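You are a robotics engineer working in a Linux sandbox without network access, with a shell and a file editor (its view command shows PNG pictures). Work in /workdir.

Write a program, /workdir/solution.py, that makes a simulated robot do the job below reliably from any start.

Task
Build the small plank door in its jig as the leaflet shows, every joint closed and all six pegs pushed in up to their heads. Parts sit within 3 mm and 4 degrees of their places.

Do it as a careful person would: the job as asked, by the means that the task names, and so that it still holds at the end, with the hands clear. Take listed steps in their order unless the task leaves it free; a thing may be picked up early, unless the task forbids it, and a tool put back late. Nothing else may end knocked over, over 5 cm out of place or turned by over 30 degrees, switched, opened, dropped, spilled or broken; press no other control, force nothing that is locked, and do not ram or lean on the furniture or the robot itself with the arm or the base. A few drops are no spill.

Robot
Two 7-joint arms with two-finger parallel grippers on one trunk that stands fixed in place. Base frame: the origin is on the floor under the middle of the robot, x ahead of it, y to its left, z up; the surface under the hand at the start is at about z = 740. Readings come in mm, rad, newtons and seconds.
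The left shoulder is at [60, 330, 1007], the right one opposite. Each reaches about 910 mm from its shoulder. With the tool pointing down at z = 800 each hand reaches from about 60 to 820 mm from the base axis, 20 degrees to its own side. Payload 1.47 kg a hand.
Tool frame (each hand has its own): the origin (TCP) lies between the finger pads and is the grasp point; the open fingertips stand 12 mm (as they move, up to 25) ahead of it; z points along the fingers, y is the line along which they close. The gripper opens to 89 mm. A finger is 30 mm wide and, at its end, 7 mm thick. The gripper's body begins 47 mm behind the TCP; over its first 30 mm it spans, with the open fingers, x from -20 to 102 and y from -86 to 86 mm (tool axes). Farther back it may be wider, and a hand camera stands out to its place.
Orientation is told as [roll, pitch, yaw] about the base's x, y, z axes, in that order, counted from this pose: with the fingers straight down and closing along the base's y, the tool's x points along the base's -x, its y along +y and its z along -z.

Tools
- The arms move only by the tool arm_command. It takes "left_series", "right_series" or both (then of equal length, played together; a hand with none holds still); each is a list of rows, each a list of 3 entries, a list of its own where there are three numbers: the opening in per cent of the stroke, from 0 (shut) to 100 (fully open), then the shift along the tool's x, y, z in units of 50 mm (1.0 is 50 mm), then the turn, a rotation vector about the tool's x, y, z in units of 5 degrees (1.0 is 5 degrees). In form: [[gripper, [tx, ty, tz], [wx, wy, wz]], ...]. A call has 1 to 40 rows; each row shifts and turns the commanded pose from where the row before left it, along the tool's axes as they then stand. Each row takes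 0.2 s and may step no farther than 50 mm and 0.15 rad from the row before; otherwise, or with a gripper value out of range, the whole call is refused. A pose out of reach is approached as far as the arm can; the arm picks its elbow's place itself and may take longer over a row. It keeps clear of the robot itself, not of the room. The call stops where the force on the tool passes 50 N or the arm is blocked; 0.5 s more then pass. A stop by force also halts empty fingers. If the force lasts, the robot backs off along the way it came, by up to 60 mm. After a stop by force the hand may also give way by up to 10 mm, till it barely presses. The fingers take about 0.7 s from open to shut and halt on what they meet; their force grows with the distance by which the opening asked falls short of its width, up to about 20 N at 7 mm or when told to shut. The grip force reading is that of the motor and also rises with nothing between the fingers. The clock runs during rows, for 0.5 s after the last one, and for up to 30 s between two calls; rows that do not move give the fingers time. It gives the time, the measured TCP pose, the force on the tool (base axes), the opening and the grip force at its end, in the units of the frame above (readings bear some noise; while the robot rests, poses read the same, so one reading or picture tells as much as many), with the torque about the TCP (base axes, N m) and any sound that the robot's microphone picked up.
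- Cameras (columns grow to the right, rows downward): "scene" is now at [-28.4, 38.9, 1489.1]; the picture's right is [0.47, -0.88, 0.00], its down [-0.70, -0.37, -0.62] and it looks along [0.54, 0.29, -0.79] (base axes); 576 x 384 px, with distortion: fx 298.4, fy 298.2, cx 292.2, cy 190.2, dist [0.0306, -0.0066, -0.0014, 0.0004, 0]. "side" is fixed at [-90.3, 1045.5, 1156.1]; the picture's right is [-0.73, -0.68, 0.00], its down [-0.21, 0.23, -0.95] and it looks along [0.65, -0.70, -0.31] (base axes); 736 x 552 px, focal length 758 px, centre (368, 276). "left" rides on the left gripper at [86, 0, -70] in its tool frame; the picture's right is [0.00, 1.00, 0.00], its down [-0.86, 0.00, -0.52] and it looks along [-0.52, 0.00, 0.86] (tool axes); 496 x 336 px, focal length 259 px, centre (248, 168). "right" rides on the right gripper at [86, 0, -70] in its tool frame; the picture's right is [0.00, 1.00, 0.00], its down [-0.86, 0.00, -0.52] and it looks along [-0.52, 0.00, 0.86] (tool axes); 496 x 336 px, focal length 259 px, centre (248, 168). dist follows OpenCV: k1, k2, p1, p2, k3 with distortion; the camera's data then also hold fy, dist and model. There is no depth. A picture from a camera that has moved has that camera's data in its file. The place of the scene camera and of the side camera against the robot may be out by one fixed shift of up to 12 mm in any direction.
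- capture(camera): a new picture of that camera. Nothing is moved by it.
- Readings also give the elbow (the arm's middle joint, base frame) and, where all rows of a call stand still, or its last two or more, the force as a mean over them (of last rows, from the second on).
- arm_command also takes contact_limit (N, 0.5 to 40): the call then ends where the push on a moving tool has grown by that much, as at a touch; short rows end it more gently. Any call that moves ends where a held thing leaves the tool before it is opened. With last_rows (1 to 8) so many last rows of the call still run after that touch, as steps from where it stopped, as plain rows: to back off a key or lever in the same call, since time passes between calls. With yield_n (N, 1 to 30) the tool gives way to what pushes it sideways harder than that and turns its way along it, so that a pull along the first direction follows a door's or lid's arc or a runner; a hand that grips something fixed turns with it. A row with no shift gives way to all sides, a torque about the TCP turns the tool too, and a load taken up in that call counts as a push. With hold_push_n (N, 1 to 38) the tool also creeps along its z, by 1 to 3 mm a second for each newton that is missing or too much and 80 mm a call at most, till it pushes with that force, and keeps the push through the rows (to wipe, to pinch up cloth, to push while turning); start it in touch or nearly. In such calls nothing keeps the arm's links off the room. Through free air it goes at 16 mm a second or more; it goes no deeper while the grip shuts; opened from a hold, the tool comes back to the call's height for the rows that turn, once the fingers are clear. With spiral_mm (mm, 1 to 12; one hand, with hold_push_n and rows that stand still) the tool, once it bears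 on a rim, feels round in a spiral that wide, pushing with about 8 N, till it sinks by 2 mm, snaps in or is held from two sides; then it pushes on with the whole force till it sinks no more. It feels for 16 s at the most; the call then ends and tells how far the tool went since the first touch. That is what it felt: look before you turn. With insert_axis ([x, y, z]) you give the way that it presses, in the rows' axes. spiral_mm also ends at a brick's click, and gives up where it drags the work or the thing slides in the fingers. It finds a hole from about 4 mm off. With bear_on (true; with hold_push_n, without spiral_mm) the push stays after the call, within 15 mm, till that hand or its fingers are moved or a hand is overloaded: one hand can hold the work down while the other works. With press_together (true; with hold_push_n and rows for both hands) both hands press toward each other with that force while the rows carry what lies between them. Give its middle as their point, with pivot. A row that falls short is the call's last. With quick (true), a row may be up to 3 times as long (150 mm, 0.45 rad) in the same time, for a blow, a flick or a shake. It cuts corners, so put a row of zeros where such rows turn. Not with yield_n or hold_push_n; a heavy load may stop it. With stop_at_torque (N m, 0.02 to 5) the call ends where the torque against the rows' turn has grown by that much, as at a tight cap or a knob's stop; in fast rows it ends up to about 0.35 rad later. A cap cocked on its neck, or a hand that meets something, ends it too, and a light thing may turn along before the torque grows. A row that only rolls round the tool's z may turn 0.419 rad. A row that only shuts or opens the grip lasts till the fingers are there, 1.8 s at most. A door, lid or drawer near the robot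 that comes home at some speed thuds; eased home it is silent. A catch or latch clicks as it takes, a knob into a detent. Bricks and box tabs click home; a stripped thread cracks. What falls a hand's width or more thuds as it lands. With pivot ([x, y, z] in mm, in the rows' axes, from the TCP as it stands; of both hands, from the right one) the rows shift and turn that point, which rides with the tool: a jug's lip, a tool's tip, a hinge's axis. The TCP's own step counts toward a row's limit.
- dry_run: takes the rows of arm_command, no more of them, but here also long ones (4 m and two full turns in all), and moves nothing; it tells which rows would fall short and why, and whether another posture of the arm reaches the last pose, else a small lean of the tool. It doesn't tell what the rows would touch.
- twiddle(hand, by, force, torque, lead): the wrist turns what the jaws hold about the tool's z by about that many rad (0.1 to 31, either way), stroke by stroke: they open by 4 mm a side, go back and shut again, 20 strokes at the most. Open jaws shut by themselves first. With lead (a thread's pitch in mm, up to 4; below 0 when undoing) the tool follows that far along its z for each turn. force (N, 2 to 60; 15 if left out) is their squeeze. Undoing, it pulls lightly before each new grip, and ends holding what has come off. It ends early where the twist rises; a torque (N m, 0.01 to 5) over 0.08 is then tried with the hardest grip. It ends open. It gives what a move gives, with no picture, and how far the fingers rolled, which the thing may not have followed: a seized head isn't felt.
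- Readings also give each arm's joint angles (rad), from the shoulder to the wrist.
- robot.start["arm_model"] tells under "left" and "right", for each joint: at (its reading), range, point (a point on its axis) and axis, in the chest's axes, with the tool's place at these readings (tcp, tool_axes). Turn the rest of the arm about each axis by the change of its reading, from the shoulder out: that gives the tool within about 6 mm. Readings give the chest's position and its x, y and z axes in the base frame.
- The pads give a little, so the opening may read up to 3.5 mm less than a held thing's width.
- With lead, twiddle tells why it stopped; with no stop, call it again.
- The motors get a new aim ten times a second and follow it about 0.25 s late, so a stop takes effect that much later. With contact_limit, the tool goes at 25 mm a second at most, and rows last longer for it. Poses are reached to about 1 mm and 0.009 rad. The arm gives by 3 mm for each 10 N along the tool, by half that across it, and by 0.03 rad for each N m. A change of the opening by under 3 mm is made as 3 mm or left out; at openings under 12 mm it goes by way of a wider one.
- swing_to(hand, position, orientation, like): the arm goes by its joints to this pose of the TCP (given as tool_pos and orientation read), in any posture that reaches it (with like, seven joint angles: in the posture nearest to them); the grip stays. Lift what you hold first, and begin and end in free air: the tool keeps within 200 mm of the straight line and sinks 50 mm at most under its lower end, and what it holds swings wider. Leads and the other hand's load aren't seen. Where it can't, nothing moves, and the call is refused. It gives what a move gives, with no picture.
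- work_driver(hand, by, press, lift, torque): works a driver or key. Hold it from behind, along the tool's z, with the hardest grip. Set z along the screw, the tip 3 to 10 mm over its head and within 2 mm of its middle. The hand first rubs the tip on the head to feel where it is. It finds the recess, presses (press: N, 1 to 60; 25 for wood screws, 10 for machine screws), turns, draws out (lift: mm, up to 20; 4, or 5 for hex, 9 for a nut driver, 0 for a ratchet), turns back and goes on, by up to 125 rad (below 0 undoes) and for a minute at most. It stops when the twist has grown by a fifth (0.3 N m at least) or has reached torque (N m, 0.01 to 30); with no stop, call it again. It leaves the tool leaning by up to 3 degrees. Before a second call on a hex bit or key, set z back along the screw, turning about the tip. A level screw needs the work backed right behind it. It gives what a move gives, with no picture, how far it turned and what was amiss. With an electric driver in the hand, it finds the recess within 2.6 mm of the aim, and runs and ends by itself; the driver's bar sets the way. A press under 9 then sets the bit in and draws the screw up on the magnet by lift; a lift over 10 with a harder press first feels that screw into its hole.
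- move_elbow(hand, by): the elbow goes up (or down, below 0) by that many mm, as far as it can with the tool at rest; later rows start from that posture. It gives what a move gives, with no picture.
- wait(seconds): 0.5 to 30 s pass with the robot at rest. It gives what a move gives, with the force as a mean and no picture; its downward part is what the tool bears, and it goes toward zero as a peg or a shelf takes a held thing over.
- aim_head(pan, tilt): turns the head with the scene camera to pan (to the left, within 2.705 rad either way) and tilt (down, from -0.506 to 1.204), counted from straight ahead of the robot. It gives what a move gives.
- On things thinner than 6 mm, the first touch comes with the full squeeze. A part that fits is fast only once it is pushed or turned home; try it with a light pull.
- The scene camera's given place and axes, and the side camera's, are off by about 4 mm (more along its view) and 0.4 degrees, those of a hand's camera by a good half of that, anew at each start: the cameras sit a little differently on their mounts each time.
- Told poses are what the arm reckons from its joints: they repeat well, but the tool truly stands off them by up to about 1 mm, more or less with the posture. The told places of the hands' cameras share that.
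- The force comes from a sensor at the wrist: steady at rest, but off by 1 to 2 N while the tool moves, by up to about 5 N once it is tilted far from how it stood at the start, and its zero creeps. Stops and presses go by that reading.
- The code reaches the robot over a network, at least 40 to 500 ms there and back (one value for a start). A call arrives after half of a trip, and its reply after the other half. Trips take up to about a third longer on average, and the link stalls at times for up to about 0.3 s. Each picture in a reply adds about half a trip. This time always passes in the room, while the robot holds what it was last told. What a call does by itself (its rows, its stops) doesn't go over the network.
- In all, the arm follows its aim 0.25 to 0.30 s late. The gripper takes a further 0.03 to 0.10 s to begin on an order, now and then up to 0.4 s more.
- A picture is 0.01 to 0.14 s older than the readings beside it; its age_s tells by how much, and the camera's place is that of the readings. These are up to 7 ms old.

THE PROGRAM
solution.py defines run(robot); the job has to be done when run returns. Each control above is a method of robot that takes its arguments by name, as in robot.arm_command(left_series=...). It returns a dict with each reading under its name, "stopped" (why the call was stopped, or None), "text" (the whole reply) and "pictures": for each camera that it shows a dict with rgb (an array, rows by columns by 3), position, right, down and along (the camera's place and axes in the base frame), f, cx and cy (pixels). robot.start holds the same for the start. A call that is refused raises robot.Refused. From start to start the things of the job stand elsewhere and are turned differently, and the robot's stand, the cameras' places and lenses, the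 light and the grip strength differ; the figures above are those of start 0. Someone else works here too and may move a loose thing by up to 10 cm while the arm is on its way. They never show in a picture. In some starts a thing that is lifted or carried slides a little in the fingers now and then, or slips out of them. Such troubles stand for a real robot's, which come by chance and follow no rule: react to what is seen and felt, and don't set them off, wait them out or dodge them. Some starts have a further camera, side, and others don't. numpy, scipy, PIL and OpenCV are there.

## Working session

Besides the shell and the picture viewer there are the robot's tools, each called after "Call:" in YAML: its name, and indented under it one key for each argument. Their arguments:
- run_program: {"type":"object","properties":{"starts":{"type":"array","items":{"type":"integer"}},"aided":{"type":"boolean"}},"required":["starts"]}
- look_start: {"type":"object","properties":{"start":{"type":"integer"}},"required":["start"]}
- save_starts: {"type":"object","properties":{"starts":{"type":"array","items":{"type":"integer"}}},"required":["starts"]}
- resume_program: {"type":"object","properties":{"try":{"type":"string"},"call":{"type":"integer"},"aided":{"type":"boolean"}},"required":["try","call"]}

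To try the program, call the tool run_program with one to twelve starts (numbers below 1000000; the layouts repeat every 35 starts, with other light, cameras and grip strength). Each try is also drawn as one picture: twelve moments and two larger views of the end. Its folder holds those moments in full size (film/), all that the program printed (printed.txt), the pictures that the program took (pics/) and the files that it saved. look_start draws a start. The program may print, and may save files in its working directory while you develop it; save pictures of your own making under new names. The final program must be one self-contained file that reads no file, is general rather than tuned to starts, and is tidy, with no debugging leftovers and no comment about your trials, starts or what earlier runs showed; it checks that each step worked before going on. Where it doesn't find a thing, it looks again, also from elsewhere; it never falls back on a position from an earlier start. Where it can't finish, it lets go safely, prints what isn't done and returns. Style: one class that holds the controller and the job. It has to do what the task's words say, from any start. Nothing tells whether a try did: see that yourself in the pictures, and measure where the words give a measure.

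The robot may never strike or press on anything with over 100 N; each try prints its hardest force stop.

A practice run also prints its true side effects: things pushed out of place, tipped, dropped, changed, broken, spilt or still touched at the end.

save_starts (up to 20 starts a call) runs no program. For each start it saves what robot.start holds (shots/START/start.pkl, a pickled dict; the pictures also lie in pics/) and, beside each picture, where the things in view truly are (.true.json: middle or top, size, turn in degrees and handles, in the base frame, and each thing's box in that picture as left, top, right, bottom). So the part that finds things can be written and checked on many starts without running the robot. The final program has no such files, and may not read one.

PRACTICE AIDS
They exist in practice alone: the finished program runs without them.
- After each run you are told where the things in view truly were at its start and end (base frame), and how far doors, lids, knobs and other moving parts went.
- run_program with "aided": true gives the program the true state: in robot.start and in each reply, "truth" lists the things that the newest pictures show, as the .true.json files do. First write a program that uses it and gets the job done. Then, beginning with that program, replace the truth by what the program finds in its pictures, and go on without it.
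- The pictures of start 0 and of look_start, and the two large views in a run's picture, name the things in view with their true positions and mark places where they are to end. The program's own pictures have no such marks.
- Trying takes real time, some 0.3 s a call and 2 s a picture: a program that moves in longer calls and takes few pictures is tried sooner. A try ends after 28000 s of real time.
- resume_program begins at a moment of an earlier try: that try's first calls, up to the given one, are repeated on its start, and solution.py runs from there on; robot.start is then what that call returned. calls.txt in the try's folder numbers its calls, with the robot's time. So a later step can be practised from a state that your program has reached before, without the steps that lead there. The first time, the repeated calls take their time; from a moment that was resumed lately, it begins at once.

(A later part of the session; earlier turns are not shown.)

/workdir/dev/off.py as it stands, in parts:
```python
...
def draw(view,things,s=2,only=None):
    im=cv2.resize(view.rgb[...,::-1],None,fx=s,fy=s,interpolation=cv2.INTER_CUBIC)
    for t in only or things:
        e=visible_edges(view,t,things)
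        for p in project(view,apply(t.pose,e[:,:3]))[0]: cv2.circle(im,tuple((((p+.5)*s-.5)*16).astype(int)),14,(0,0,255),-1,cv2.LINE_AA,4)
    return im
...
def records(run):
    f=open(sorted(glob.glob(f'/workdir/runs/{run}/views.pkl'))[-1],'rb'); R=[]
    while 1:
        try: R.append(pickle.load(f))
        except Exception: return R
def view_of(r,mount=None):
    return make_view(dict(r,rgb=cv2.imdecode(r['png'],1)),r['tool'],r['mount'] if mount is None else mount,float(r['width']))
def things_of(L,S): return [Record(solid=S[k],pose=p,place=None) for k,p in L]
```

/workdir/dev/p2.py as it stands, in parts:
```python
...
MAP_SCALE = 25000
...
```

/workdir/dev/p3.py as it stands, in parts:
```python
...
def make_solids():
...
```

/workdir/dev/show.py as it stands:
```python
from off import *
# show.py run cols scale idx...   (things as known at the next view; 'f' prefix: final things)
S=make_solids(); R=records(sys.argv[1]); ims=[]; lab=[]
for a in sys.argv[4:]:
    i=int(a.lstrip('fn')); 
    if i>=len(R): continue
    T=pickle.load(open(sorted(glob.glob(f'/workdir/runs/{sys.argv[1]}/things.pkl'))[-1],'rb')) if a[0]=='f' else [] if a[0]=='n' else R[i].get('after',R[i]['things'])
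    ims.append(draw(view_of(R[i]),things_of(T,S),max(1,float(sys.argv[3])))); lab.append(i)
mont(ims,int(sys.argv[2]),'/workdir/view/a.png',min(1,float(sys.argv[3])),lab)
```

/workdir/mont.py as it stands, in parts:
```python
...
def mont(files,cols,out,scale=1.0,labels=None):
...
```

Call:
run_program:
  starts: [2,6,9,12,14,16,20,24,26,27]

```text
start 2: the program ran to its end; ended at 2799 s after 1300 calls; force stops 0; side effects: none; picture: runs/015_start2/film.png
truly, at the start (base frame, mm): door stile middle [438.0, 240.0, 760.0], turned 90.0 degrees; door stile middle [358.0, 306.0, 760.0], turned -90.0 degrees; end rail middle [705.0, 600.0, 751.0], turned -89.0 degrees; middle rail middle [751.0, 523.0, 810.0], turned -180.0 degrees; end rail middle [697.0, 395.0, 751.0], turned -23.0 degrees; door board middle [512.0, -80.0, 781.0], turned -90.0 degrees; door board middle [552.0, -80.0, 781.0], turned -90.0 degrees; door board middle [592.0, -80.0, 781.0], turned -90.0 degrees; door board middle [632.0, -80.0, 781.0], turned -90.0 degrees; oak peg middle [420.0, 579.0, 767.0], turned -90.0 degrees; oak peg middle [420.0, 541.0, 767.0], turned -90.0 degrees; oak peg middle [420.0, 503.0, 767.0], turned -90.0 degrees; oak peg middle [420.0, -41.0, 767.0], turned -90.0 degrees; oak peg middle [420.0, -79.0, 767.0], turned -90.0 degrees; oak peg middle [420.0, -117.0, 767.0], turned -90.0 degrees; brass lever middle [520.0, -250.0, 759.0], turned -90.0 degrees
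truly, at the end (base frame, mm): door stile middle [572.0, 240.0, 790.0], turned -90.0 degrees; door stile middle [358.0, 306.0, 760.0], turned -90.0 degrees; end rail middle [705.0, 600.0, 751.0], turned -89.0 degrees; middle rail middle [572.0, 240.0, 870.0], turned 89.0 degrees; end rail middle [572.0, 404.0, 870.0], turned -91.0 degrees; door board middle [512.0, -80.0, 781.0], turned -90.0 degrees; door board middle [552.0, -80.0, 781.0], turned -90.0 degrees; door board middle [592.0, -80.0, 781.0], turned -90.0 degrees; door board middle [632.0, -80.0, 781.0], turned -90.0 degrees; oak peg middle [420.0, 579.0, 767.0], turned -90.0 degrees; oak peg middle [420.0, 541.0, 767.0], turned -90.0 degrees; oak peg middle [420.0, 503.0, 767.0], turned -90.0 degrees; oak peg middle [420.0, -41.0, 767.0], turned -90.0 degrees; oak peg middle [420.0, -79.0, 767.0], turned -90.0 degrees; oak peg middle [420.0, -117.0, 767.0], turned -90.0 degrees; door leaflet middle [879.0, 352.0, 873.0], turned -90.0 degrees

start 6: the program ran to its end; ended at 2196 s after 859 calls; force stops 0; side effects: none; picture: runs/015_start6/film.png
truly, at the start (base frame, mm): door stile middle [589.0, 224.0, 760.0], turned -90.0 degrees; door stile middle [449.0, 328.0, 760.0], turned -84.0 degrees; end rail middle [633.0, 687.0, 751.0], turned 93.0 degrees; middle rail middle [774.0, 300.0, 754.0], turned -141.0 degrees; end rail middle [799.0, 526.0, 751.0], turned 152.0 degrees; door board middle [612.0, -80.0, 781.0], turned -90.0 degrees; door board middle [652.0, -80.0, 781.0], turned -90.0 degrees; door board middle [692.0, -80.0, 781.0], turned -90.0 degrees; door board middle [732.0, -80.0, 781.0], turned -90.0 degrees; oak peg middle [520.0, 579.0, 767.0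], turned -90.0 degrees; oak peg middle [520.0, 541.0, 767.0], turned -90.0 degrees; oak peg middle [520.0, 503.0, 767.0], turned -90.0 degrees; oak peg middle [520.0, -41.0, 767.0], turned -90.0 degrees; oak peg middle [520.0, -79.0, 767.0], turned -90.0 degrees; oak peg middle [520.0, -117.0, 767.0], turned -90.0 degrees; brass lever middle [620.0, -249.0, 759.0], turned -90.0 degrees
truly, at the end (base frame, mm): door stile middle [671.0, 240.0, 790.0], turned 90.0 degrees; door stile middle [672.0, 240.0, 950.0], turned -90.0 degrees; end rail middle [672.0, 75.0, 870.0], turned 90.0 degrees; middle rail middle [672.0, 240.0, 870.0], turned 90.0 degrees; end rail middle [672.0, 405.0, 870.0], turned -90.0 degrees; door board middle [672.0, 325.0, 836.0], turned 90.0 degrees; door board middle [672.0, 155.0, 836.0], turned -90.0 degrees; door board middle [672.0, 155.0, 902.0], turned -90.0 degrees; door board middle [672.0, 325.0, 902.0], turned -90.0 degrees; oak peg middle [669.0, 240.0, 952.0], turned -90.0 degrees; oak peg middle [669.0, 405.0, 952.0], turned -90.0 degrees; oak peg middle [669.0, 75.0, 952.0], turned -90.0 degrees; oak peg middle [668.0, 239.0, 786.0], turned -90.0 degrees; oak peg middle [668.0, 74.0, 786.0], turned -90.0 degrees; oak peg middle [668.0, 405.0, 786.0], turned -90.0 degrees; dead bolt middle [472.0, -548.0, 747.0], turned -90.0 degrees

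start 9: the program ran to its end; ended at 721 s after 276 calls; force stops 0; side effects: none; picture: runs/015_start9/film.png
truly, at the start (base frame, mm): door stile middle [521.0, 128.0, 760.0], turned 90.0 degrees; door stile middle [424.0, 253.0, 760.0], turned -97.0 degrees; end rail middle [547.0, 711.0, 751.0], turned -87.0 degrees; middle rail middle [520.0, 358.0, 782.0], turned 67.0 degrees; end rail middle [726.0, 647.0, 751.0], turned 5.0 degrees; door board middle [562.0, -30.0, 781.0], turned -90.0 degrees; door board middle [602.0, -30.0, 781.0], turned -90.0 degrees; door board middle [642.0, -30.0, 781.0], turned -90.0 degrees; door board middle [682.0, -30.0, 781.0], turned -90.0 degrees; oak peg middle [470.0, 629.0, 767.0], turned -90.0 degrees; oak peg middle [470.0, 591.0, 767.0], turned -90.0 degrees; oak peg middle [470.0, 553.0, 767.0], turned -90.0 degrees; oak peg middle [470.0, 9.0, 767.0], turned -90.0 degrees; oak peg middle [470.0, -29.0, 767.0], turned -90.0 degrees; oak peg middle [470.0, -67.0, 767.0], turned -90.0 degrees; brass lever middle [570.0, -200.0, 759.0], turned -90.0 degrees
truly, at the end (base frame, mm): door stile middle [622.0, 290.0, 790.0], turned -90.0 degrees; door stile middle [424.0, 253.0, 760.0], turned -97.0 degrees; end rail middle [621.0, 455.0, 870.0], turned -90.0 degrees; middle rail middle [622.0, 289.0, 870.0], turned -90.0 degrees; end rail middle [622.0, 124.0, 870.0], turned 90.0 degrees; door board middle [562.0, -30.0, 781.0], turned -90.0 degrees; door board middle [602.0, -30.0, 781.0], turned -90.0 degrees; door board middle [642.0, -30.0, 781.0], turned -90.0 degrees; door board middle [682.0, -30.0, 781.0], turned -90.0 degrees; oak peg middle [470.0, 629.0, 767.0], turned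 -90.0 degrees; oak peg middle [470.0, 591.0, 767.0], turned -90.0 degrees; oak peg middle [470.0, 553.0, 767.0], turned -90.0 degrees; oak peg middle [470.0, 9.0, 767.0], turned -90.0 degrees; oak peg middle [470.0, -29.0, 767.0], turned -90.0 degrees; oak peg middle [470.0, -67.0, 767.0], turned -90.0 degrees; dead bolt middle [422.0, -498.0, 747.0], turned -90.0 degrees
Not done: board, board, board, board, stile, peg, peg, peg, peg, peg, peg (the board isn't where it was)

start 12: the program ran to its end; ended at 1682 s after 618 calls; force stops 0; side effects: none; picture: runs/015_start12/film.png
truly, at the start (base frame, mm): door stile middle [455.0, 235.0, 760.0], turned -89.0 degrees; door stile middle [345.0, 225.0, 760.0], turned -87.0 degrees; end rail middle [472.0, 564.0, 754.0], turned -2.0 degrees; middle rail middle [608.0, 685.0, 751.0], turned 143.0 degrees; end rail middle [677.0, 488.0, 751.0], turned 162.0 degrees; door board middle [512.0, -80.0, 781.0], turned -90.0 degrees; door board middle [552.0, -80.0, 781.0], turned -90.0 degrees; door board middle [592.0, -80.0, 781.0], turned -90.0 degrees; door board middle [632.0, -80.0, 781.0], turned -90.0 degrees; oak peg middle [420.0, 579.0, 767.0], turned -90.0 degrees; oak peg middle [420.0, 541.0, 767.0], turned -90.0 degrees; oak peg middle [420.0, 503.0, 767.0], turned -90.0 degrees; oak peg middle [420.0, -41.0, 767.0], turned -90.0 degrees; oak peg middle [420.0, -79.0, 767.0], turned -90.0 degrees; oak peg middle [420.0, -117.0, 767.0], turned -90.0 degrees
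truly, at the end (base frame, mm): door stile middle [571.0, 240.0, 790.0], turned -90.0 degrees; door stile middle [572.0, 239.0, 950.0], turned 90.0 degrees; end rail middle [572.0, 405.0, 870.0], turned -90.0 degrees; middle rail middle [572.0, 240.0, 870.0], turned 90.0 degrees; end rail middle [572.0, 75.0, 870.0], turned 90.0 degrees; door board middle [572.0, 325.0, 836.0], turned -90.0 degrees; door board middle [572.0, 154.0, 836.0], turned -90.0 degrees; door board middle [572.0, 155.0, 902.0], turned 90.0 degrees; door board middle [572.0, 324.0, 902.0], turned -90.0 degrees; oak peg middle [568.0, 405.0, 787.0], turned -91.0 degrees; oak peg middle [569.0, 405.0, 952.0], turned -90.0 degrees; oak peg middle [568.0, 240.0, 787.0], turned -90.0 degrees; oak peg middle [568.0, 75.0, 787.0], turned -90.0 degrees; oak peg middle [569.0, 75.0, 952.0], turned -90.0 degrees; oak peg middle [568.0, 239.0, 953.0], turned -88.0 degrees; dead bolt middle [372.0, -548.0, 747.0], turned -90.0 degrees

start 14: the program ran to its end; ended at 680 s after 251 calls; force stops 0; side effects: none; picture: runs/015_start14/film.png
truly, at the start (base frame, mm): door stile middle [519.0, 250.0, 760.0], turned -90.0 degrees; door stile middle [453.0, 202.0, 760.0], turned -91.0 degrees; end rail middle [598.0, 161.0, 751.0], turned 174.0 degrees; middle rail middle [790.0, 647.0, 751.0], turned 44.0 degrees; end rail middle [493.0, 630.0, 751.0], turned 133.0 degrees; door board middle [612.0, -80.0, 781.0], turned -90.0 degrees; door board middle [652.0, -80.0, 781.0], turned -90.0 degrees; door board middle [692.0, -80.0, 781.0], turned -90.0 degrees; door board middle [732.0, -80.0, 781.0], turned -90.0 degrees; oak peg middle [520.0, 579.0, 767.0], turned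 -90.0 degrees; oak peg middle [520.0, 541.0, 767.0], turned -90.0 degrees; oak peg middle [520.0, 503.0, 767.0], turned -90.0 degrees; oak peg middle [520.0, -41.0, 767.0], turned -90.0 degrees; oak peg middle [520.0, -79.0, 767.0], turned -90.0 degrees; oak peg middle [520.0, -117.0, 767.0], turned -90.0 degrees
truly, at the end (base frame, mm): door stile middle [672.0, 241.0, 790.0], turned -90.0 degrees; door stile middle [453.0, 202.0, 760.0], turned -91.0 degrees; end rail middle [671.0, 76.0, 870.0], turned 90.0 degrees; middle rail middle [790.0, 647.0, 751.0], turned 44.0 degrees; end rail middle [673.0, 406.0, 870.0], turned -90.0 degrees; door board middle [612.0, -80.0, 781.0], turned -90.0 degrees; door board middle [652.0, -80.0, 781.0], turned -90.0 degrees; door board middle [692.0, -80.0, 781.0], turned -90.0 degrees; door board middle [732.0, -80.0, 781.0], turned -90.0 degrees; oak peg middle [520.0, 579.0, 767.0], turned -90.0 degrees; oak peg middle [520.0, 541.0, 767.0], turned -90.0 degrees; oak peg middle [520.0, 503.0, 767.0], turned -90.0 degrees; oak peg middle [520.0, -41.0, 767.0], turned -90.0 degrees; oak peg middle [520.0, -79.0, 767.0], turned -90.0 degrees; oak peg middle [520.0, -117.0, 767.0], turned -90.0 degrees; dead bolt middle [472.0, -548.0, 747.0], turned -90.0 degrees
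Not done: middle rail, board, board, board, board, stile, peg, peg, peg, peg, peg, peg (no part can be taken)

start 16: the program ran to its end; ended at 1762 s after 660 calls; force stops 0; side effects: none; picture: runs/015_start16/film.png
truly, at the start (base frame, mm): door stile middle [526.0, 270.0, 760.0], turned 83.0 degrees; door stile middle [431.0, 239.0, 760.0], turned -89.0 degrees; end rail middle [793.0, 591.0, 751.0], turned 59.0 degrees; middle rail middle [527.0, 659.0, 751.0], turned 63.0 degrees; end rail middle [394.0, 566.0, 751.0], turned 1.0 degrees; door board middle [562.0, -80.0, 781.0], turned -90.0 degrees; door board middle [602.0, -80.0, 781.0], turned -90.0 degrees; door board middle [642.0, -80.0, 781.0], turned -90.0 degrees; door board middle [682.0, -80.0, 781.0], turned -90.0 degrees; oak peg middle [470.0, 579.0, 767.0], turned -90.0 degrees; oak peg middle [470.0, 541.0, 767.0], turned -90.0 degrees; oak peg middle [470.0, 503.0, 767.0], turned -90.0 degrees; oak peg middle [470.0, -41.0, 767.0], turned -90.0 degrees; oak peg middle [470.0, -79.0, 767.0], turned -90.0 degrees; oak peg middle [470.0, -117.0, 767.0], turned -90.0 degrees; brass lever middle [570.0, -250.0, 759.0], turned -90.0 degrees
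truly, at the end (base frame, mm): door stile middle [622.0, 240.0, 790.0], turned 90.0 degrees; door stile middle [622.0, 240.0, 950.0], turned 90.0 degrees; end rail middle [622.0, 405.0, 870.0], turned -90.0 degrees; middle rail middle [622.0, 240.0, 870.0], turned -90.0 degrees; end rail middle [622.0, 75.0, 870.0], turned 90.0 degrees; door board middle [622.0, 154.0, 836.0], turned -90.0 degrees; door board middle [622.0, 324.0, 836.0], turned -90.0 degrees; door board middle [622.0, 154.0, 902.0], turned -90.0 degrees; door board middle [622.0, 325.0, 902.0], turned 90.0 degrees; oak peg middle [619.0, 240.0, 953.0], turned -90.0 degrees; oak peg middle [619.0, 405.0, 952.0], turned -90.0 degrees; oak peg middle [619.0, 75.0, 952.0], turned -90.0 degrees; oak peg middle [618.0, 75.0, 786.0], turned -90.0 degrees; oak peg middle [618.0, 405.0, 786.0], turned -90.0 degrees; oak peg middle [618.0, 240.0, 786.0], turned -90.0 degrees; dead bolt middle [422.0, -548.0, 747.0], turned -90.0 degrees

start 20: the program ran to its end; ended at 694 s after 275 calls; force stops 0; side effects: none; picture: runs/015_start20/film.png
truly, at the start (base frame, mm): door stile middle [548.0, 255.0, 760.0], turned 83.0 degrees; door stile middle [447.0, 260.0, 760.0], turned -96.0 degrees; end rail middle [527.0, 650.0, 751.0], turned 44.0 degrees; middle rail middle [785.0, 497.0, 751.0], turned 177.0 degrees; end rail middle [539.0, 468.0, 788.0], turned 109.0 degrees; door board middle [612.0, -80.0, 781.0], turned -90.0 degrees; door board middle [652.0, -80.0, 781.0], turned -90.0 degrees; door board middle [692.0, -80.0, 781.0], turned -90.0 degrees; door board middle [732.0, -80.0, 781.0], turned -90.0 degrees; oak peg middle [520.0, 579.0, 767.0], turned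 -90.0 degrees; oak peg middle [520.0, 541.0, 767.0], turned -90.0 degrees; oak peg middle [520.0, 502.0, 767.0], turned -90.0 degrees; oak peg middle [520.0, -41.0, 767.0], turned -90.0 degrees; oak peg middle [520.0, -79.0, 767.0], turned -90.0 degrees; oak peg middle [520.0, -117.0, 767.0], turned -90.0 degrees; dead bolt middle [472.0, -548.0, 747.0], turned -90.0 degrees
truly, at the end (base frame, mm): door stile middle [672.0, 241.0, 790.0], turned -90.0 degrees; door stile middle [447.0, 260.0, 760.0], turned -96.0 degrees; end rail middle [672.0, 76.0, 870.0], turned 90.0 degrees; middle rail middle [785.0, 497.0, 751.0], turned 177.0 degrees; end rail middle [671.0, 406.0, 870.0], turned -90.0 degrees; door board middle [612.0, -80.0, 781.0], turned -90.0 degrees; door board middle [652.0, -80.0, 781.0], turned -90.0 degrees; door board middle [692.0, -80.0, 781.0], turned -90.0 degrees; door board middle [732.0, -80.0, 781.0], turned -90.0 degrees; oak peg middle [520.0, 579.0, 767.0], turned -90.0 degrees; oak peg middle [520.0, 541.0, 767.0], turned -90.0 degrees; oak peg middle [520.0, 502.0, 767.0], turned -90.0 degrees; oak peg middle [520.0, -41.0, 767.0], turned -90.0 degrees; oak peg middle [520.0, -79.0, 767.0], turned -90.0 degrees; oak peg middle [520.0, -117.0, 767.0], turned -90.0 degrees; dead bolt middle [472.0, -548.0, 747.0], turned -90.0 degrees
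Not done: middle rail, board, board, board, board, stile, peg, peg, peg, peg, peg, peg (no part can be taken)

start 24: the program ran to its end; ended at 732 s after 306 calls; force stops 0; side effects: none; picture: runs/015_start24/film.png
truly, at the start (base frame, mm): door stile middle [540.0, 263.0, 760.0], turned -95.0 degrees; door stile middle [456.0, 306.0, 760.0], turned -87.0 degrees; end rail middle [770.0, 430.0, 776.0], turned -149.0 degrees; middle rail middle [766.0, 439.0, 754.0], turned 30.0 degrees; end rail middle [771.0, 713.0, 751.0], turned -149.0 degrees; door board middle [612.0, -30.0, 781.0], turned -90.0 degrees; door board middle [652.0, -30.0, 781.0], turned -90.0 degrees; door board middle [692.0, -30.0, 781.0], turned -90.0 degrees; door board middle [732.0, -30.0, 781.0], turned -90.0 degrees; oak peg middle [520.0, 629.0, 767.0], turned -90.0 degrees; oak peg middle [520.0, 591.0, 767.0], turned -90.0 degrees; oak peg middle [520.0, 553.0, 767.0], turned -90.0 degrees; oak peg middle [520.0, 9.0, 767.0], turned -90.0 degrees; oak peg middle [520.0, -29.0, 767.0], turned -90.0 degrees; oak peg middle [520.0, -67.0, 767.0], turned -90.0 degrees; brass lever middle [620.0, -200.0, 759.0], turned -90.0 degrees
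truly, at the end (base frame, mm): door stile middle [672.0, 290.0, 790.0], turned 90.0 degrees; door stile middle [456.0, 306.0, 760.0], turned -87.0 degrees; end rail middle [671.0, 125.0, 870.0], turned 91.0 degrees; middle rail middle [672.0, 291.0, 870.0], turned -90.0 degrees; end rail middle [771.0, 713.0, 751.0], turned -149.0 degrees; door board middle [612.0, -30.0, 781.0], turned -90.0 degrees; door board middle [652.0, -30.0, 781.0], turned -90.0 degrees; door board middle [692.0, -30.0, 781.0], turned -90.0 degrees; door board middle [732.0, -30.0, 781.0], turned -90.0 degrees; oak peg middle [520.0, 629.0, 767.0], turned -90.0 degrees; oak peg middle [520.0, 591.0, 767.0], turned -90.0 degrees; oak peg middle [520.0, 553.0, 767.0], turned -90.0 degrees; oak peg middle [520.0, 9.0, 767.0], turned -90.0 degrees; oak peg middle [520.0, -29.0, 767.0], turned -90.0 degrees; oak peg middle [520.0, -67.0, 767.0], turned -90.0 degrees; dead bolt middle [472.0, -498.0, 747.0], turned -90.0 degrees
Not done: end rail, board, board, board, board, stile, peg, peg, peg, peg, peg, peg (no part can be taken)

start 26: the program ran to its end; ended at 1514 s after 544 calls; force stops 0; side effects: none; picture: runs/015_start26/film.png
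truly, at the start (base frame, mm): door stile middle [428.0, 247.0, 760.0], turned -87.0 degrees; door stile middle [313.0, 270.0, 760.0], turned -99.0 degrees; end rail middle [646.0, 350.0, 751.0], turned 8.0 degrees; middle rail middle [592.0, 765.0, 751.0], turned 180.0 degrees; end rail middle [514.0, 771.0, 751.0], turned 160.0 degrees; door board middle [462.0, -80.0, 781.0], turned -90.0 degrees; door board middle [502.0, -80.0, 781.0], turned -90.0 degrees; door board middle [542.0, -80.0, 781.0], turned -90.0 degrees; door board middle [582.0, -80.0, 781.0], turned -90.0 degrees; oak peg middle [370.0, 579.0, 767.0], turned -90.0 degrees; oak peg middle [370.0, 541.0, 767.0], turned -90.0 degrees; oak peg middle [370.0, 503.0, 767.0], turned -90.0 degrees; oak peg middle [370.0, -41.0, 767.0], turned -90.0 degrees; oak peg middle [370.0, -79.0, 767.0], turned -90.0 degrees; oak peg middle [370.0, -117.0, 767.0], turned -90.0 degrees; brass lever middle [470.0, -249.0, 759.0], turned -90.0 degrees
truly, at the end (base frame, mm): door stile middle [522.0, 241.0, 790.0], turned 90.0 degrees; door stile middle [522.0, 240.0, 950.0], turned -90.0 degrees; end rail middle [523.0, 75.0, 870.0], turned 90.0 degrees; middle rail middle [523.0, 240.0, 870.0], turned -90.0 degrees; end rail middle [522.0, 405.0, 870.0], turned -90.0 degrees; door board middle [522.0, 326.0, 836.0], turned 90.0 degrees; door board middle [523.0, 155.0, 836.0], turned -90.0 degrees; door board middle [523.0, 155.0, 902.0], turned 90.0 degrees; door board middle [523.0, 325.0, 902.0], turned -90.0 degrees; oak peg middle [519.0, 405.0, 786.0], turned -90.0 degrees; oak peg middle [519.0, 406.0, 953.0], turned -90.0 degrees; oak peg middle [434.0, 108.0, 745.0], turned -26.0 degrees; oak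 peg middle [519.0, 75.0, 786.0], turned -90.0 degrees; oak peg middle [519.0, 240.0, 786.0], turned -90.0 degrees; oak peg middle [370.0, -117.0, 767.0], turned -90.0 degrees; lock cover middle [352.0, -325.0, 747.0], turned -90.0 degrees
Not done: peg, peg (the arm didn't get to its goal)

start 27: the program ran to its end; ended at 819 s after 291 calls; force stops 0; side effects: none; picture: runs/015_start27/film.png
truly, at the start (base frame, mm): door stile middle [381.0, 478.0, 760.0], turned 89.0 degrees; door stile middle [514.0, 255.0, 760.0], turned -86.0 degrees; end rail middle [722.0, 590.0, 760.0], turned 70.0 degrees; middle rail middle [536.0, 742.0, 751.0], turned -125.0 degrees; end rail middle [731.0, 361.0, 751.0], turned -173.0 degrees; door board middle [562.0, -30.0, 781.0], turned -90.0 degrees; door board middle [602.0, -30.0, 781.0], turned -90.0 degrees; door board middle [642.0, -30.0, 781.0], turned -90.0 degrees; door board middle [682.0, -30.0, 781.0], turned -90.0 degrees; oak peg middle [470.0, 629.0, 767.0], turned -90.0 degrees; oak peg middle [470.0, 591.0, 767.0], turned -90.0 degrees; oak peg middle [470.0, 553.0, 767.0], turned -90.0 degrees; oak peg middle [470.0, 9.0, 767.0], turned -90.0 degrees; oak peg middle [470.0, -29.0, 767.0], turned -90.0 degrees; oak peg middle [470.0, -67.0, 767.0], turned -90.0 degrees; brass lever middle [570.0, -200.0, 759.0], turned -90.0 degrees
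truly, at the end (base frame, mm): door stile middle [622.0, 290.0, 790.0], turned 90.0 degrees; door stile middle [514.0, 255.0, 760.0], turned -86.0 degrees; end rail middle [623.0, 125.0, 870.0], turned 90.0 degrees; middle rail middle [622.0, 289.0, 870.0], turned -90.0 degrees; end rail middle [621.0, 455.0, 870.0], turned -90.0 degrees; door board middle [562.0, -30.0, 781.0], turned -90.0 degrees; door board middle [602.0, -30.0, 781.0], turned -90.0 degrees; door board middle [642.0, -30.0, 781.0], turned -90.0 degrees; door board middle [682.0, -30.0, 781.0], turned -90.0 degrees; oak peg middle [470.0, 629.0, 767.0], turned -90.0 degrees; oak peg middle [470.0, 591.0, 767.0], turned -90.0 degrees; oak peg middle [470.0, 553.0, 767.0], turned -90.0 degrees; oak peg middle [470.0, 9.0, 767.0], turned -90.0 degrees; oak peg middle [470.0, -29.0, 767.0], turned -90.0 degrees; oak peg middle [470.0, -67.0, 767.0], turned -90.0 degrees; dead bolt middle [422.0, -498.0, 747.0], turned -90.0 degrees
Not done: board, board, board, board, stile, peg, peg, peg, peg, peg, peg (the board isn't where it was)
```

```bash
cd /workdir; for s in 2 6 9 12 14 16 20 24 26 27; do echo "== $s $(tail -1 runs/015_start$s/log.txt)"; grep "SETBACK\|SOUND" runs/015_start$s/log.txt | awk '{t=$1; $1=""; if($0==p) n++; else {if(p!="") printf "%s%s x%d;", t0,p,n; p=$0; n=1; t0=t}} END {printf "%s%s x%d\n", t0,p,n}' | sed 's/SETBACK //g'; done; ls runs/015_start12/film
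```

```text
== 2 SystemExit: watchdog
788 the middle rail doesn't enter its place x1;818 the middle rail isn't in the fingers as it should be x1;951 the middle rail doesn't enter its place x1;1017 the end rail isn't where it was x1;1044 the end rail isn't in the fingers as it should be x1;1096 the end rail isn't where it was x1;1120 the middle rail isn't in the fingers as it should be x1;1162 the middle rail isn't where it was x1;1189 the middle rail isn't in the fingers as it should be x1;1591 no part can be taken x7
== 6  1939 cpu 164.809817204 calls 859
379 the end rail isn't in the fingers as it should be x1;533 the middle rail doesn't enter its place x1;628 the end rail isn't in the fingers as it should be x2;850 the fingers met something beside the board x1
== 9   720 cpu 122.404596782 calls 276
457 the middle rail isn't where it was x1;552 the board isn't where it was x12
== 12  1336 cpu 151.150997723 calls 618
501 the end rail slipped out x1
== 14   625 cpu 96.111429405 calls 251
478 no part can be taken x12
== 16  1432 cpu 135.423607581 calls 660
640 the board isn't where it was x1
== 20   658 cpu 100.367851639 calls 275
366 the end rail isn't where it was x1;515 no part can be taken x12
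== 24   691 cpu 108.318017438 calls 306
549 no part can be taken x12
== 26  1193 cpu 151.129476805 calls 544
1010 the peg slipped out x1;1172 the arm didn't get to its goal x12
== 27   779 cpu 129.569593722 calls 291
351 the stile isn't in the fingers as it should be x2;621 the board isn't where it was x12
00_0s.png
01_53s.png
02_100s.png
03_183s.png
04_264s.png
05_381s.png
06_596s.png
07_824s.png
08_1077s.png
09_1271s.png
10_1489s.png
11_1682s.png
```

View /workdir/runs/015_start12/film.png

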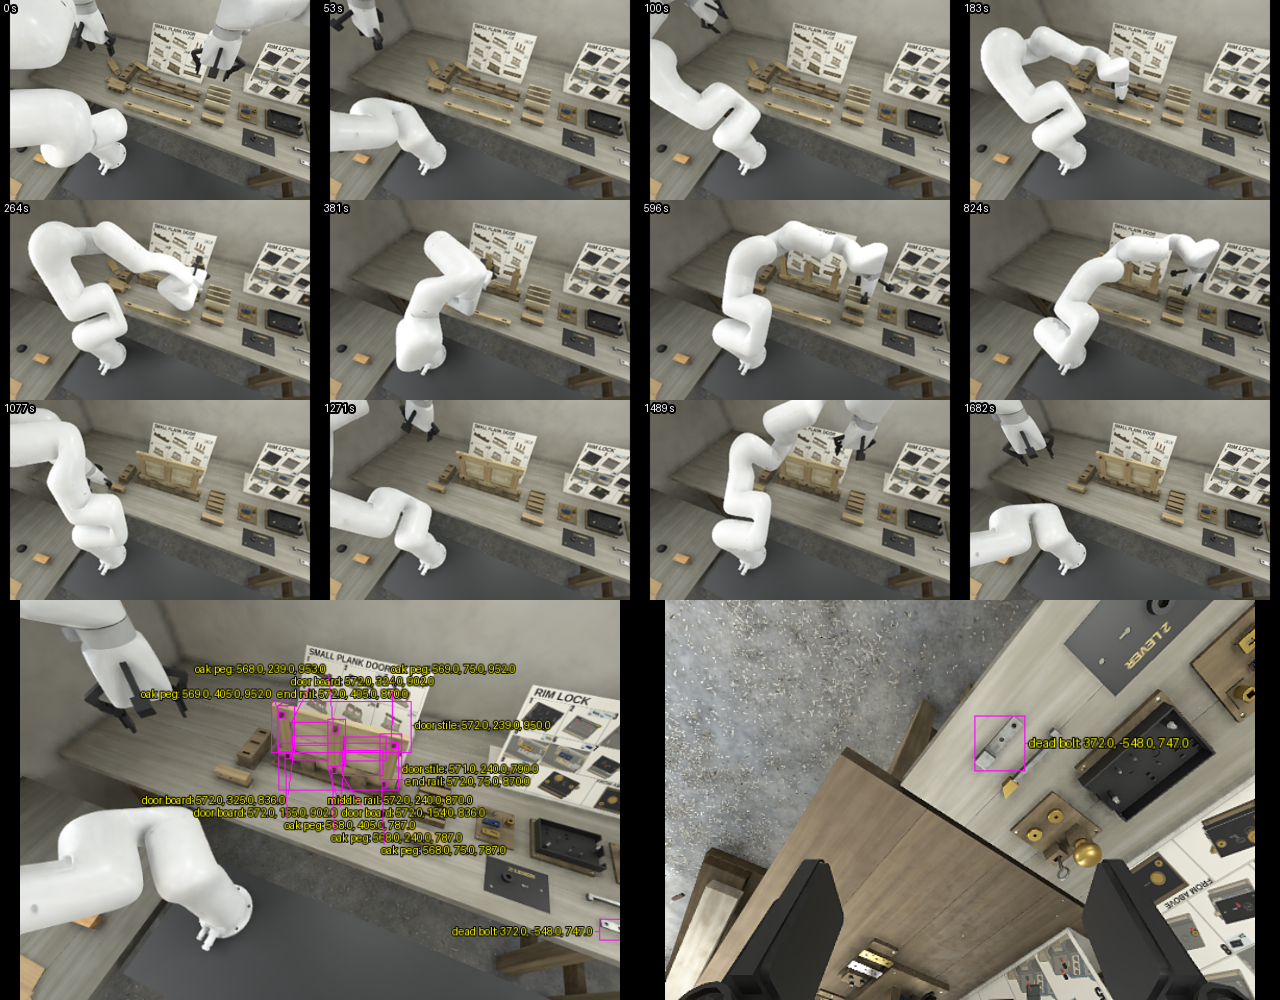

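```bash
cd /workdir; cat > dev/lg.sh <<'E'
# lg.sh run from to [extra grep -v]
awk -v a=$2 -v b=$3 '$1>=a && $1<=b' /workdir/runs/$1/log.txt | grep -v "${4:-   move\|   swing\|   text\|unseen}" | sed 's/  */ /g; s/\[ /[/g; s/ \]/]/g; s/contact_limit//' | cut -c1-200
E
sh dev/lg.sh 015_start9 530 580 | head -50; echo; grep -c FAILTRACK runs/015*/log.txt
```

```text
 533 view 71
 533 track board 64 [0.74] [562. -29.66 780.57] [-0.24 0.26 0.48 -0.06 -0.06 0.]
 546 PLAN board at [562. -30. 781.] -> [622. 205. 835.] cost -0.5 ease 0.70 w 8/22 pick [-10. -0. 90.] home [10. 0. -90.] short 20 grip [-0. 17. 42.] n46
 550 view 72
 552 FAILTRACK board 46 [0.35 0.35] [561.7 -30.28 780.1] [-0.31 -0.61 -0.47 -0.36 -0.05 0.06]
 552 SETBACK the board isn't where it was
 552 CHECKPOINT 205 view 73
 554 view 73
 556 view 74
 557 track board 63 [0.74] [561.88 -29.84 780.58] [-0.13 -0.17 0.01 -0.01 -0.02 -0.07]
 568 PLAN board at [562. -30. 781.] -> [622. 375. 835.] cost -0.6 ease 1.00 w 8/22 pick [-10. -0. 90.] home [-10. -0. 90.] short 20 grip [-0. -18. 42.] n31
 571 view 75
 572 FAILTRACK board 46 [0.28 0.25] [561.77 -29.85 780.54] [-0.1 -0.02 -0.04 -0. -0.02 0.04]
 572 SETBACK the board isn't where it was
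 572 CHECKPOINT 211 view 76
 574 view 76
 577 view 77
 577 track board 64 [0.75] [561.93 -29.92 780.52] [0.05 -0.08 -0.05 0.19 -0.09 0.1]

runs/015_start12/log.txt:0
runs/015_start14/log.txt:0
runs/015_start16/log.txt:1
runs/015_start2/log.txt:8
runs/015_start20/log.txt:1
runs/015_start24/log.txt:0
runs/015_start26/log.txt:0
runs/015_start27/log.txt:14
runs/015_start6/log.txt:3
runs/015_start9/log.txt:13
```

```bash
cd /workdir; for s in 16 2 20 27 6 9; do echo "== $s"; grep -v "   move\|   swing\|unseen\|  track" runs/015_start$s/log.txt | grep -B1 FAILTRACK | grep -v "^--" | sed 's/  */ /g; s/\[ /[/g' | awk '/view/{v=$3; next} {print v, $0}' | head -9 | awk '$4!="board" || n++<1' | cut -c1-150; done; cd dev; python3 show.py 015_start9 2 1.5 71 72 n75 75
```

```text
== 16
84  640 FAILTRACK board 36 [0.33 0.31] [601.41 -80.16 779.69] [-0.03 0.18 0.02 -0.02 -0.01 -0.04]
== 2
162  818 FAILTRACK middle rail 73 [0.14 0.37] [745.98 531.05 883.22] [-1.75 -2.07 -3.35 -5.89 -0.54 -0.35]
192  1017 FAILTRACK end rail 86 [0.16 0.32] [697.97 395.17 748.88] [0.32 5.49 0.41 -0.35 0.27 0.54]
197  1044 FAILTRACK end rail 58 [0.29 0.33] [700.79 394.36 823.28] [1.09 2.18 0.05 0.74 -2.6 0.08]
204  1096 FAILTRACK end rail 95 [0.12 0.19] [693.64 400.48 749.44] [1.11 1.93 -0.12 0.55 0.05 -0.35]
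209  1120 FAILTRACK middle rail 72 [0.13 0.38] [734.66 536.22 881.5 ] [0.09 -3.46 -1.51 -5.14 -2.1 -0.34]
215  1162 FAILTRACK middle rail 421 [0.18 0.22] [738.89 536.8 806.67] [2.25 12.7 -6.93 5.51 -0.26 -3.51]
227  1189 FAILTRACK middle rail 71 [0.13 0.41] [739.68 543.85 871.53] [-1.13 4.57 -1.45 2.66 -0.64 0.32]
246  1297 FAILTRACK stile 474 [0.48 0.44] [568.42 240.15 788.92] [-0.91 1.1 0.13 0.66 -0.35 0.04]
== 20
33  366 FAILTRACK end rail 290 [0.12 0.13 0.12] [538.43 467.4 788.47] [-1.22 -0.06 -0.07 177.94 -2.34 -0.02]
== 27
25  351 FAILTRACK stile 81 [0.25 0.18] [621.72 290.63 842.55] [0.01 -0.21 0.15 -0.16 -0. 0. ]
31  387 FAILTRACK stile 81 [0.25 0.19] [622.57 289.6 842.54] [0.04 -0.07 -0.2 -0.35 0. 0.02]
71  621 FAILTRACK board 46 [0.12 0.09] [563.38 -29.98 782.63] [-0.3 0.01 -0.04 -0.01 -0.07 -0.05]
== 6
35  379 FAILTRACK end rail 47 [0.4 0.37] [671.63 404.03 939.02] [-0.2 0.02 -0.39 0.01 0.04 -0. ]
79  628 FAILTRACK end rail 56 [0.38 0.4 ] [636.14 684.78 830.5 ] [-4.5 -0.91 1.88 0.39 3.89 -0.68]
84  657 FAILTRACK end rail 57 [0.42 0.41] [634.65 684.33 825.5 ] [0.09 -0.1 0.04 -0.02 -0.15 0. ]
== 9
51  457 FAILTRACK middle rail 298 [0.34 0.36] [517.62 355.95 775.95] [-6.36 1.29 -0.08 -0.03 -1.79 6.59]
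72  552 FAILTRACK board 46 [0.35 0.35] [561.7 -30.28 780.1 ] [-0.31 -0.61 -0.47 -0.36 -0.05 0.06]
```

View /workdir/view/a.png

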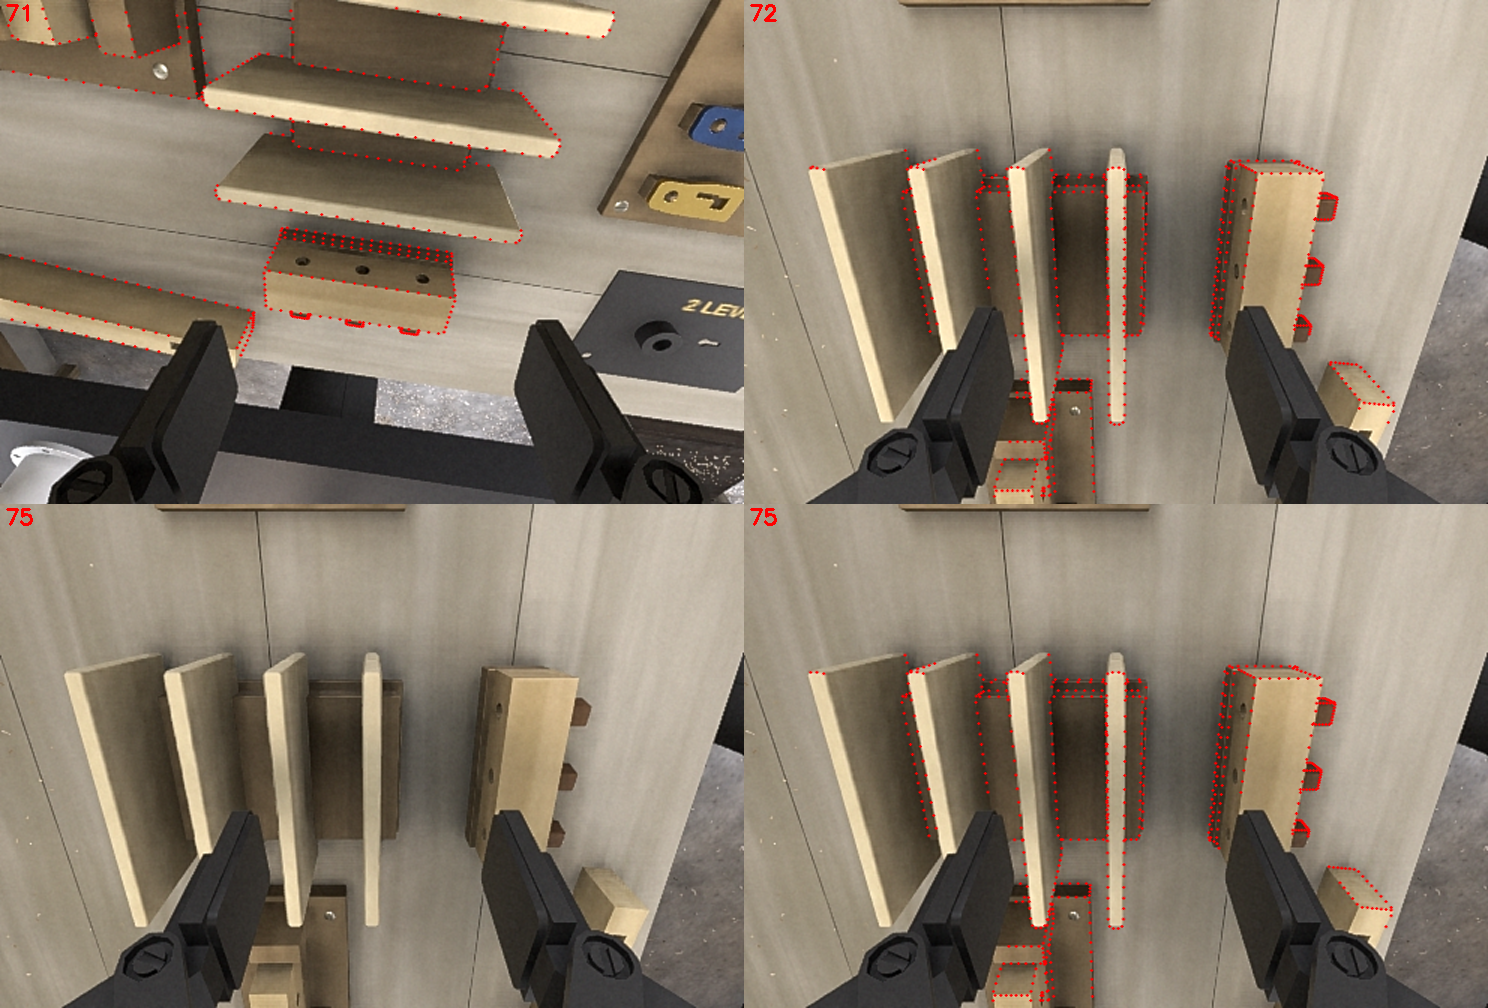

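```bash
cd /workdir/dev; cat > sh2.py <<'E'
from off import *
# sh2.py cols scale run:idx[t|n] ...   t: tones
S=make_solids(); ims=[]; lab=[]; C={}
for a in sys.argv[3:]:
    run,i=a.split(':'); mode=i.lstrip('0123456789'); i=int(i[:len(i)-len(mode)])
    if '_' not in run: run='*_start'+run
    if run not in C: C[run]=records(run)
    R=C[run]; v=view_of(R[i]); T=things_of(R[i+('a' in mode)]['things'],S)
    ims.append(cv2.merge([np.uint8(v.tones[...,k]/MAP_SCALE*255*w) for k,w in ((0,.4),(1,1),(2,1))]) if 't' in mode else draw(v,[] if 'n' in mode else T,1)); lab.append(a)
    if float(sys.argv[2])>1: ims[-1]=cv2.resize(ims[-1],None,fx=float(sys.argv[2]),fy=float(sys.argv[2])) if 't' in mode else draw(v,[] if 'n' in mode else T,float(sys.argv[2]))
mont(ims,int(sys.argv[1]),'/workdir/view/a.png',min(1,float(sys.argv[2])),lab)
E
python3 sh2.py 4 0.9 27:25 27:25t 20:32 20:32t 20:33 20:33t 6:35 6:35t 6:79 6:79t 9:50 9:51 9:72 9:72t 27:71 27:71t
```

```text
(no output)
```

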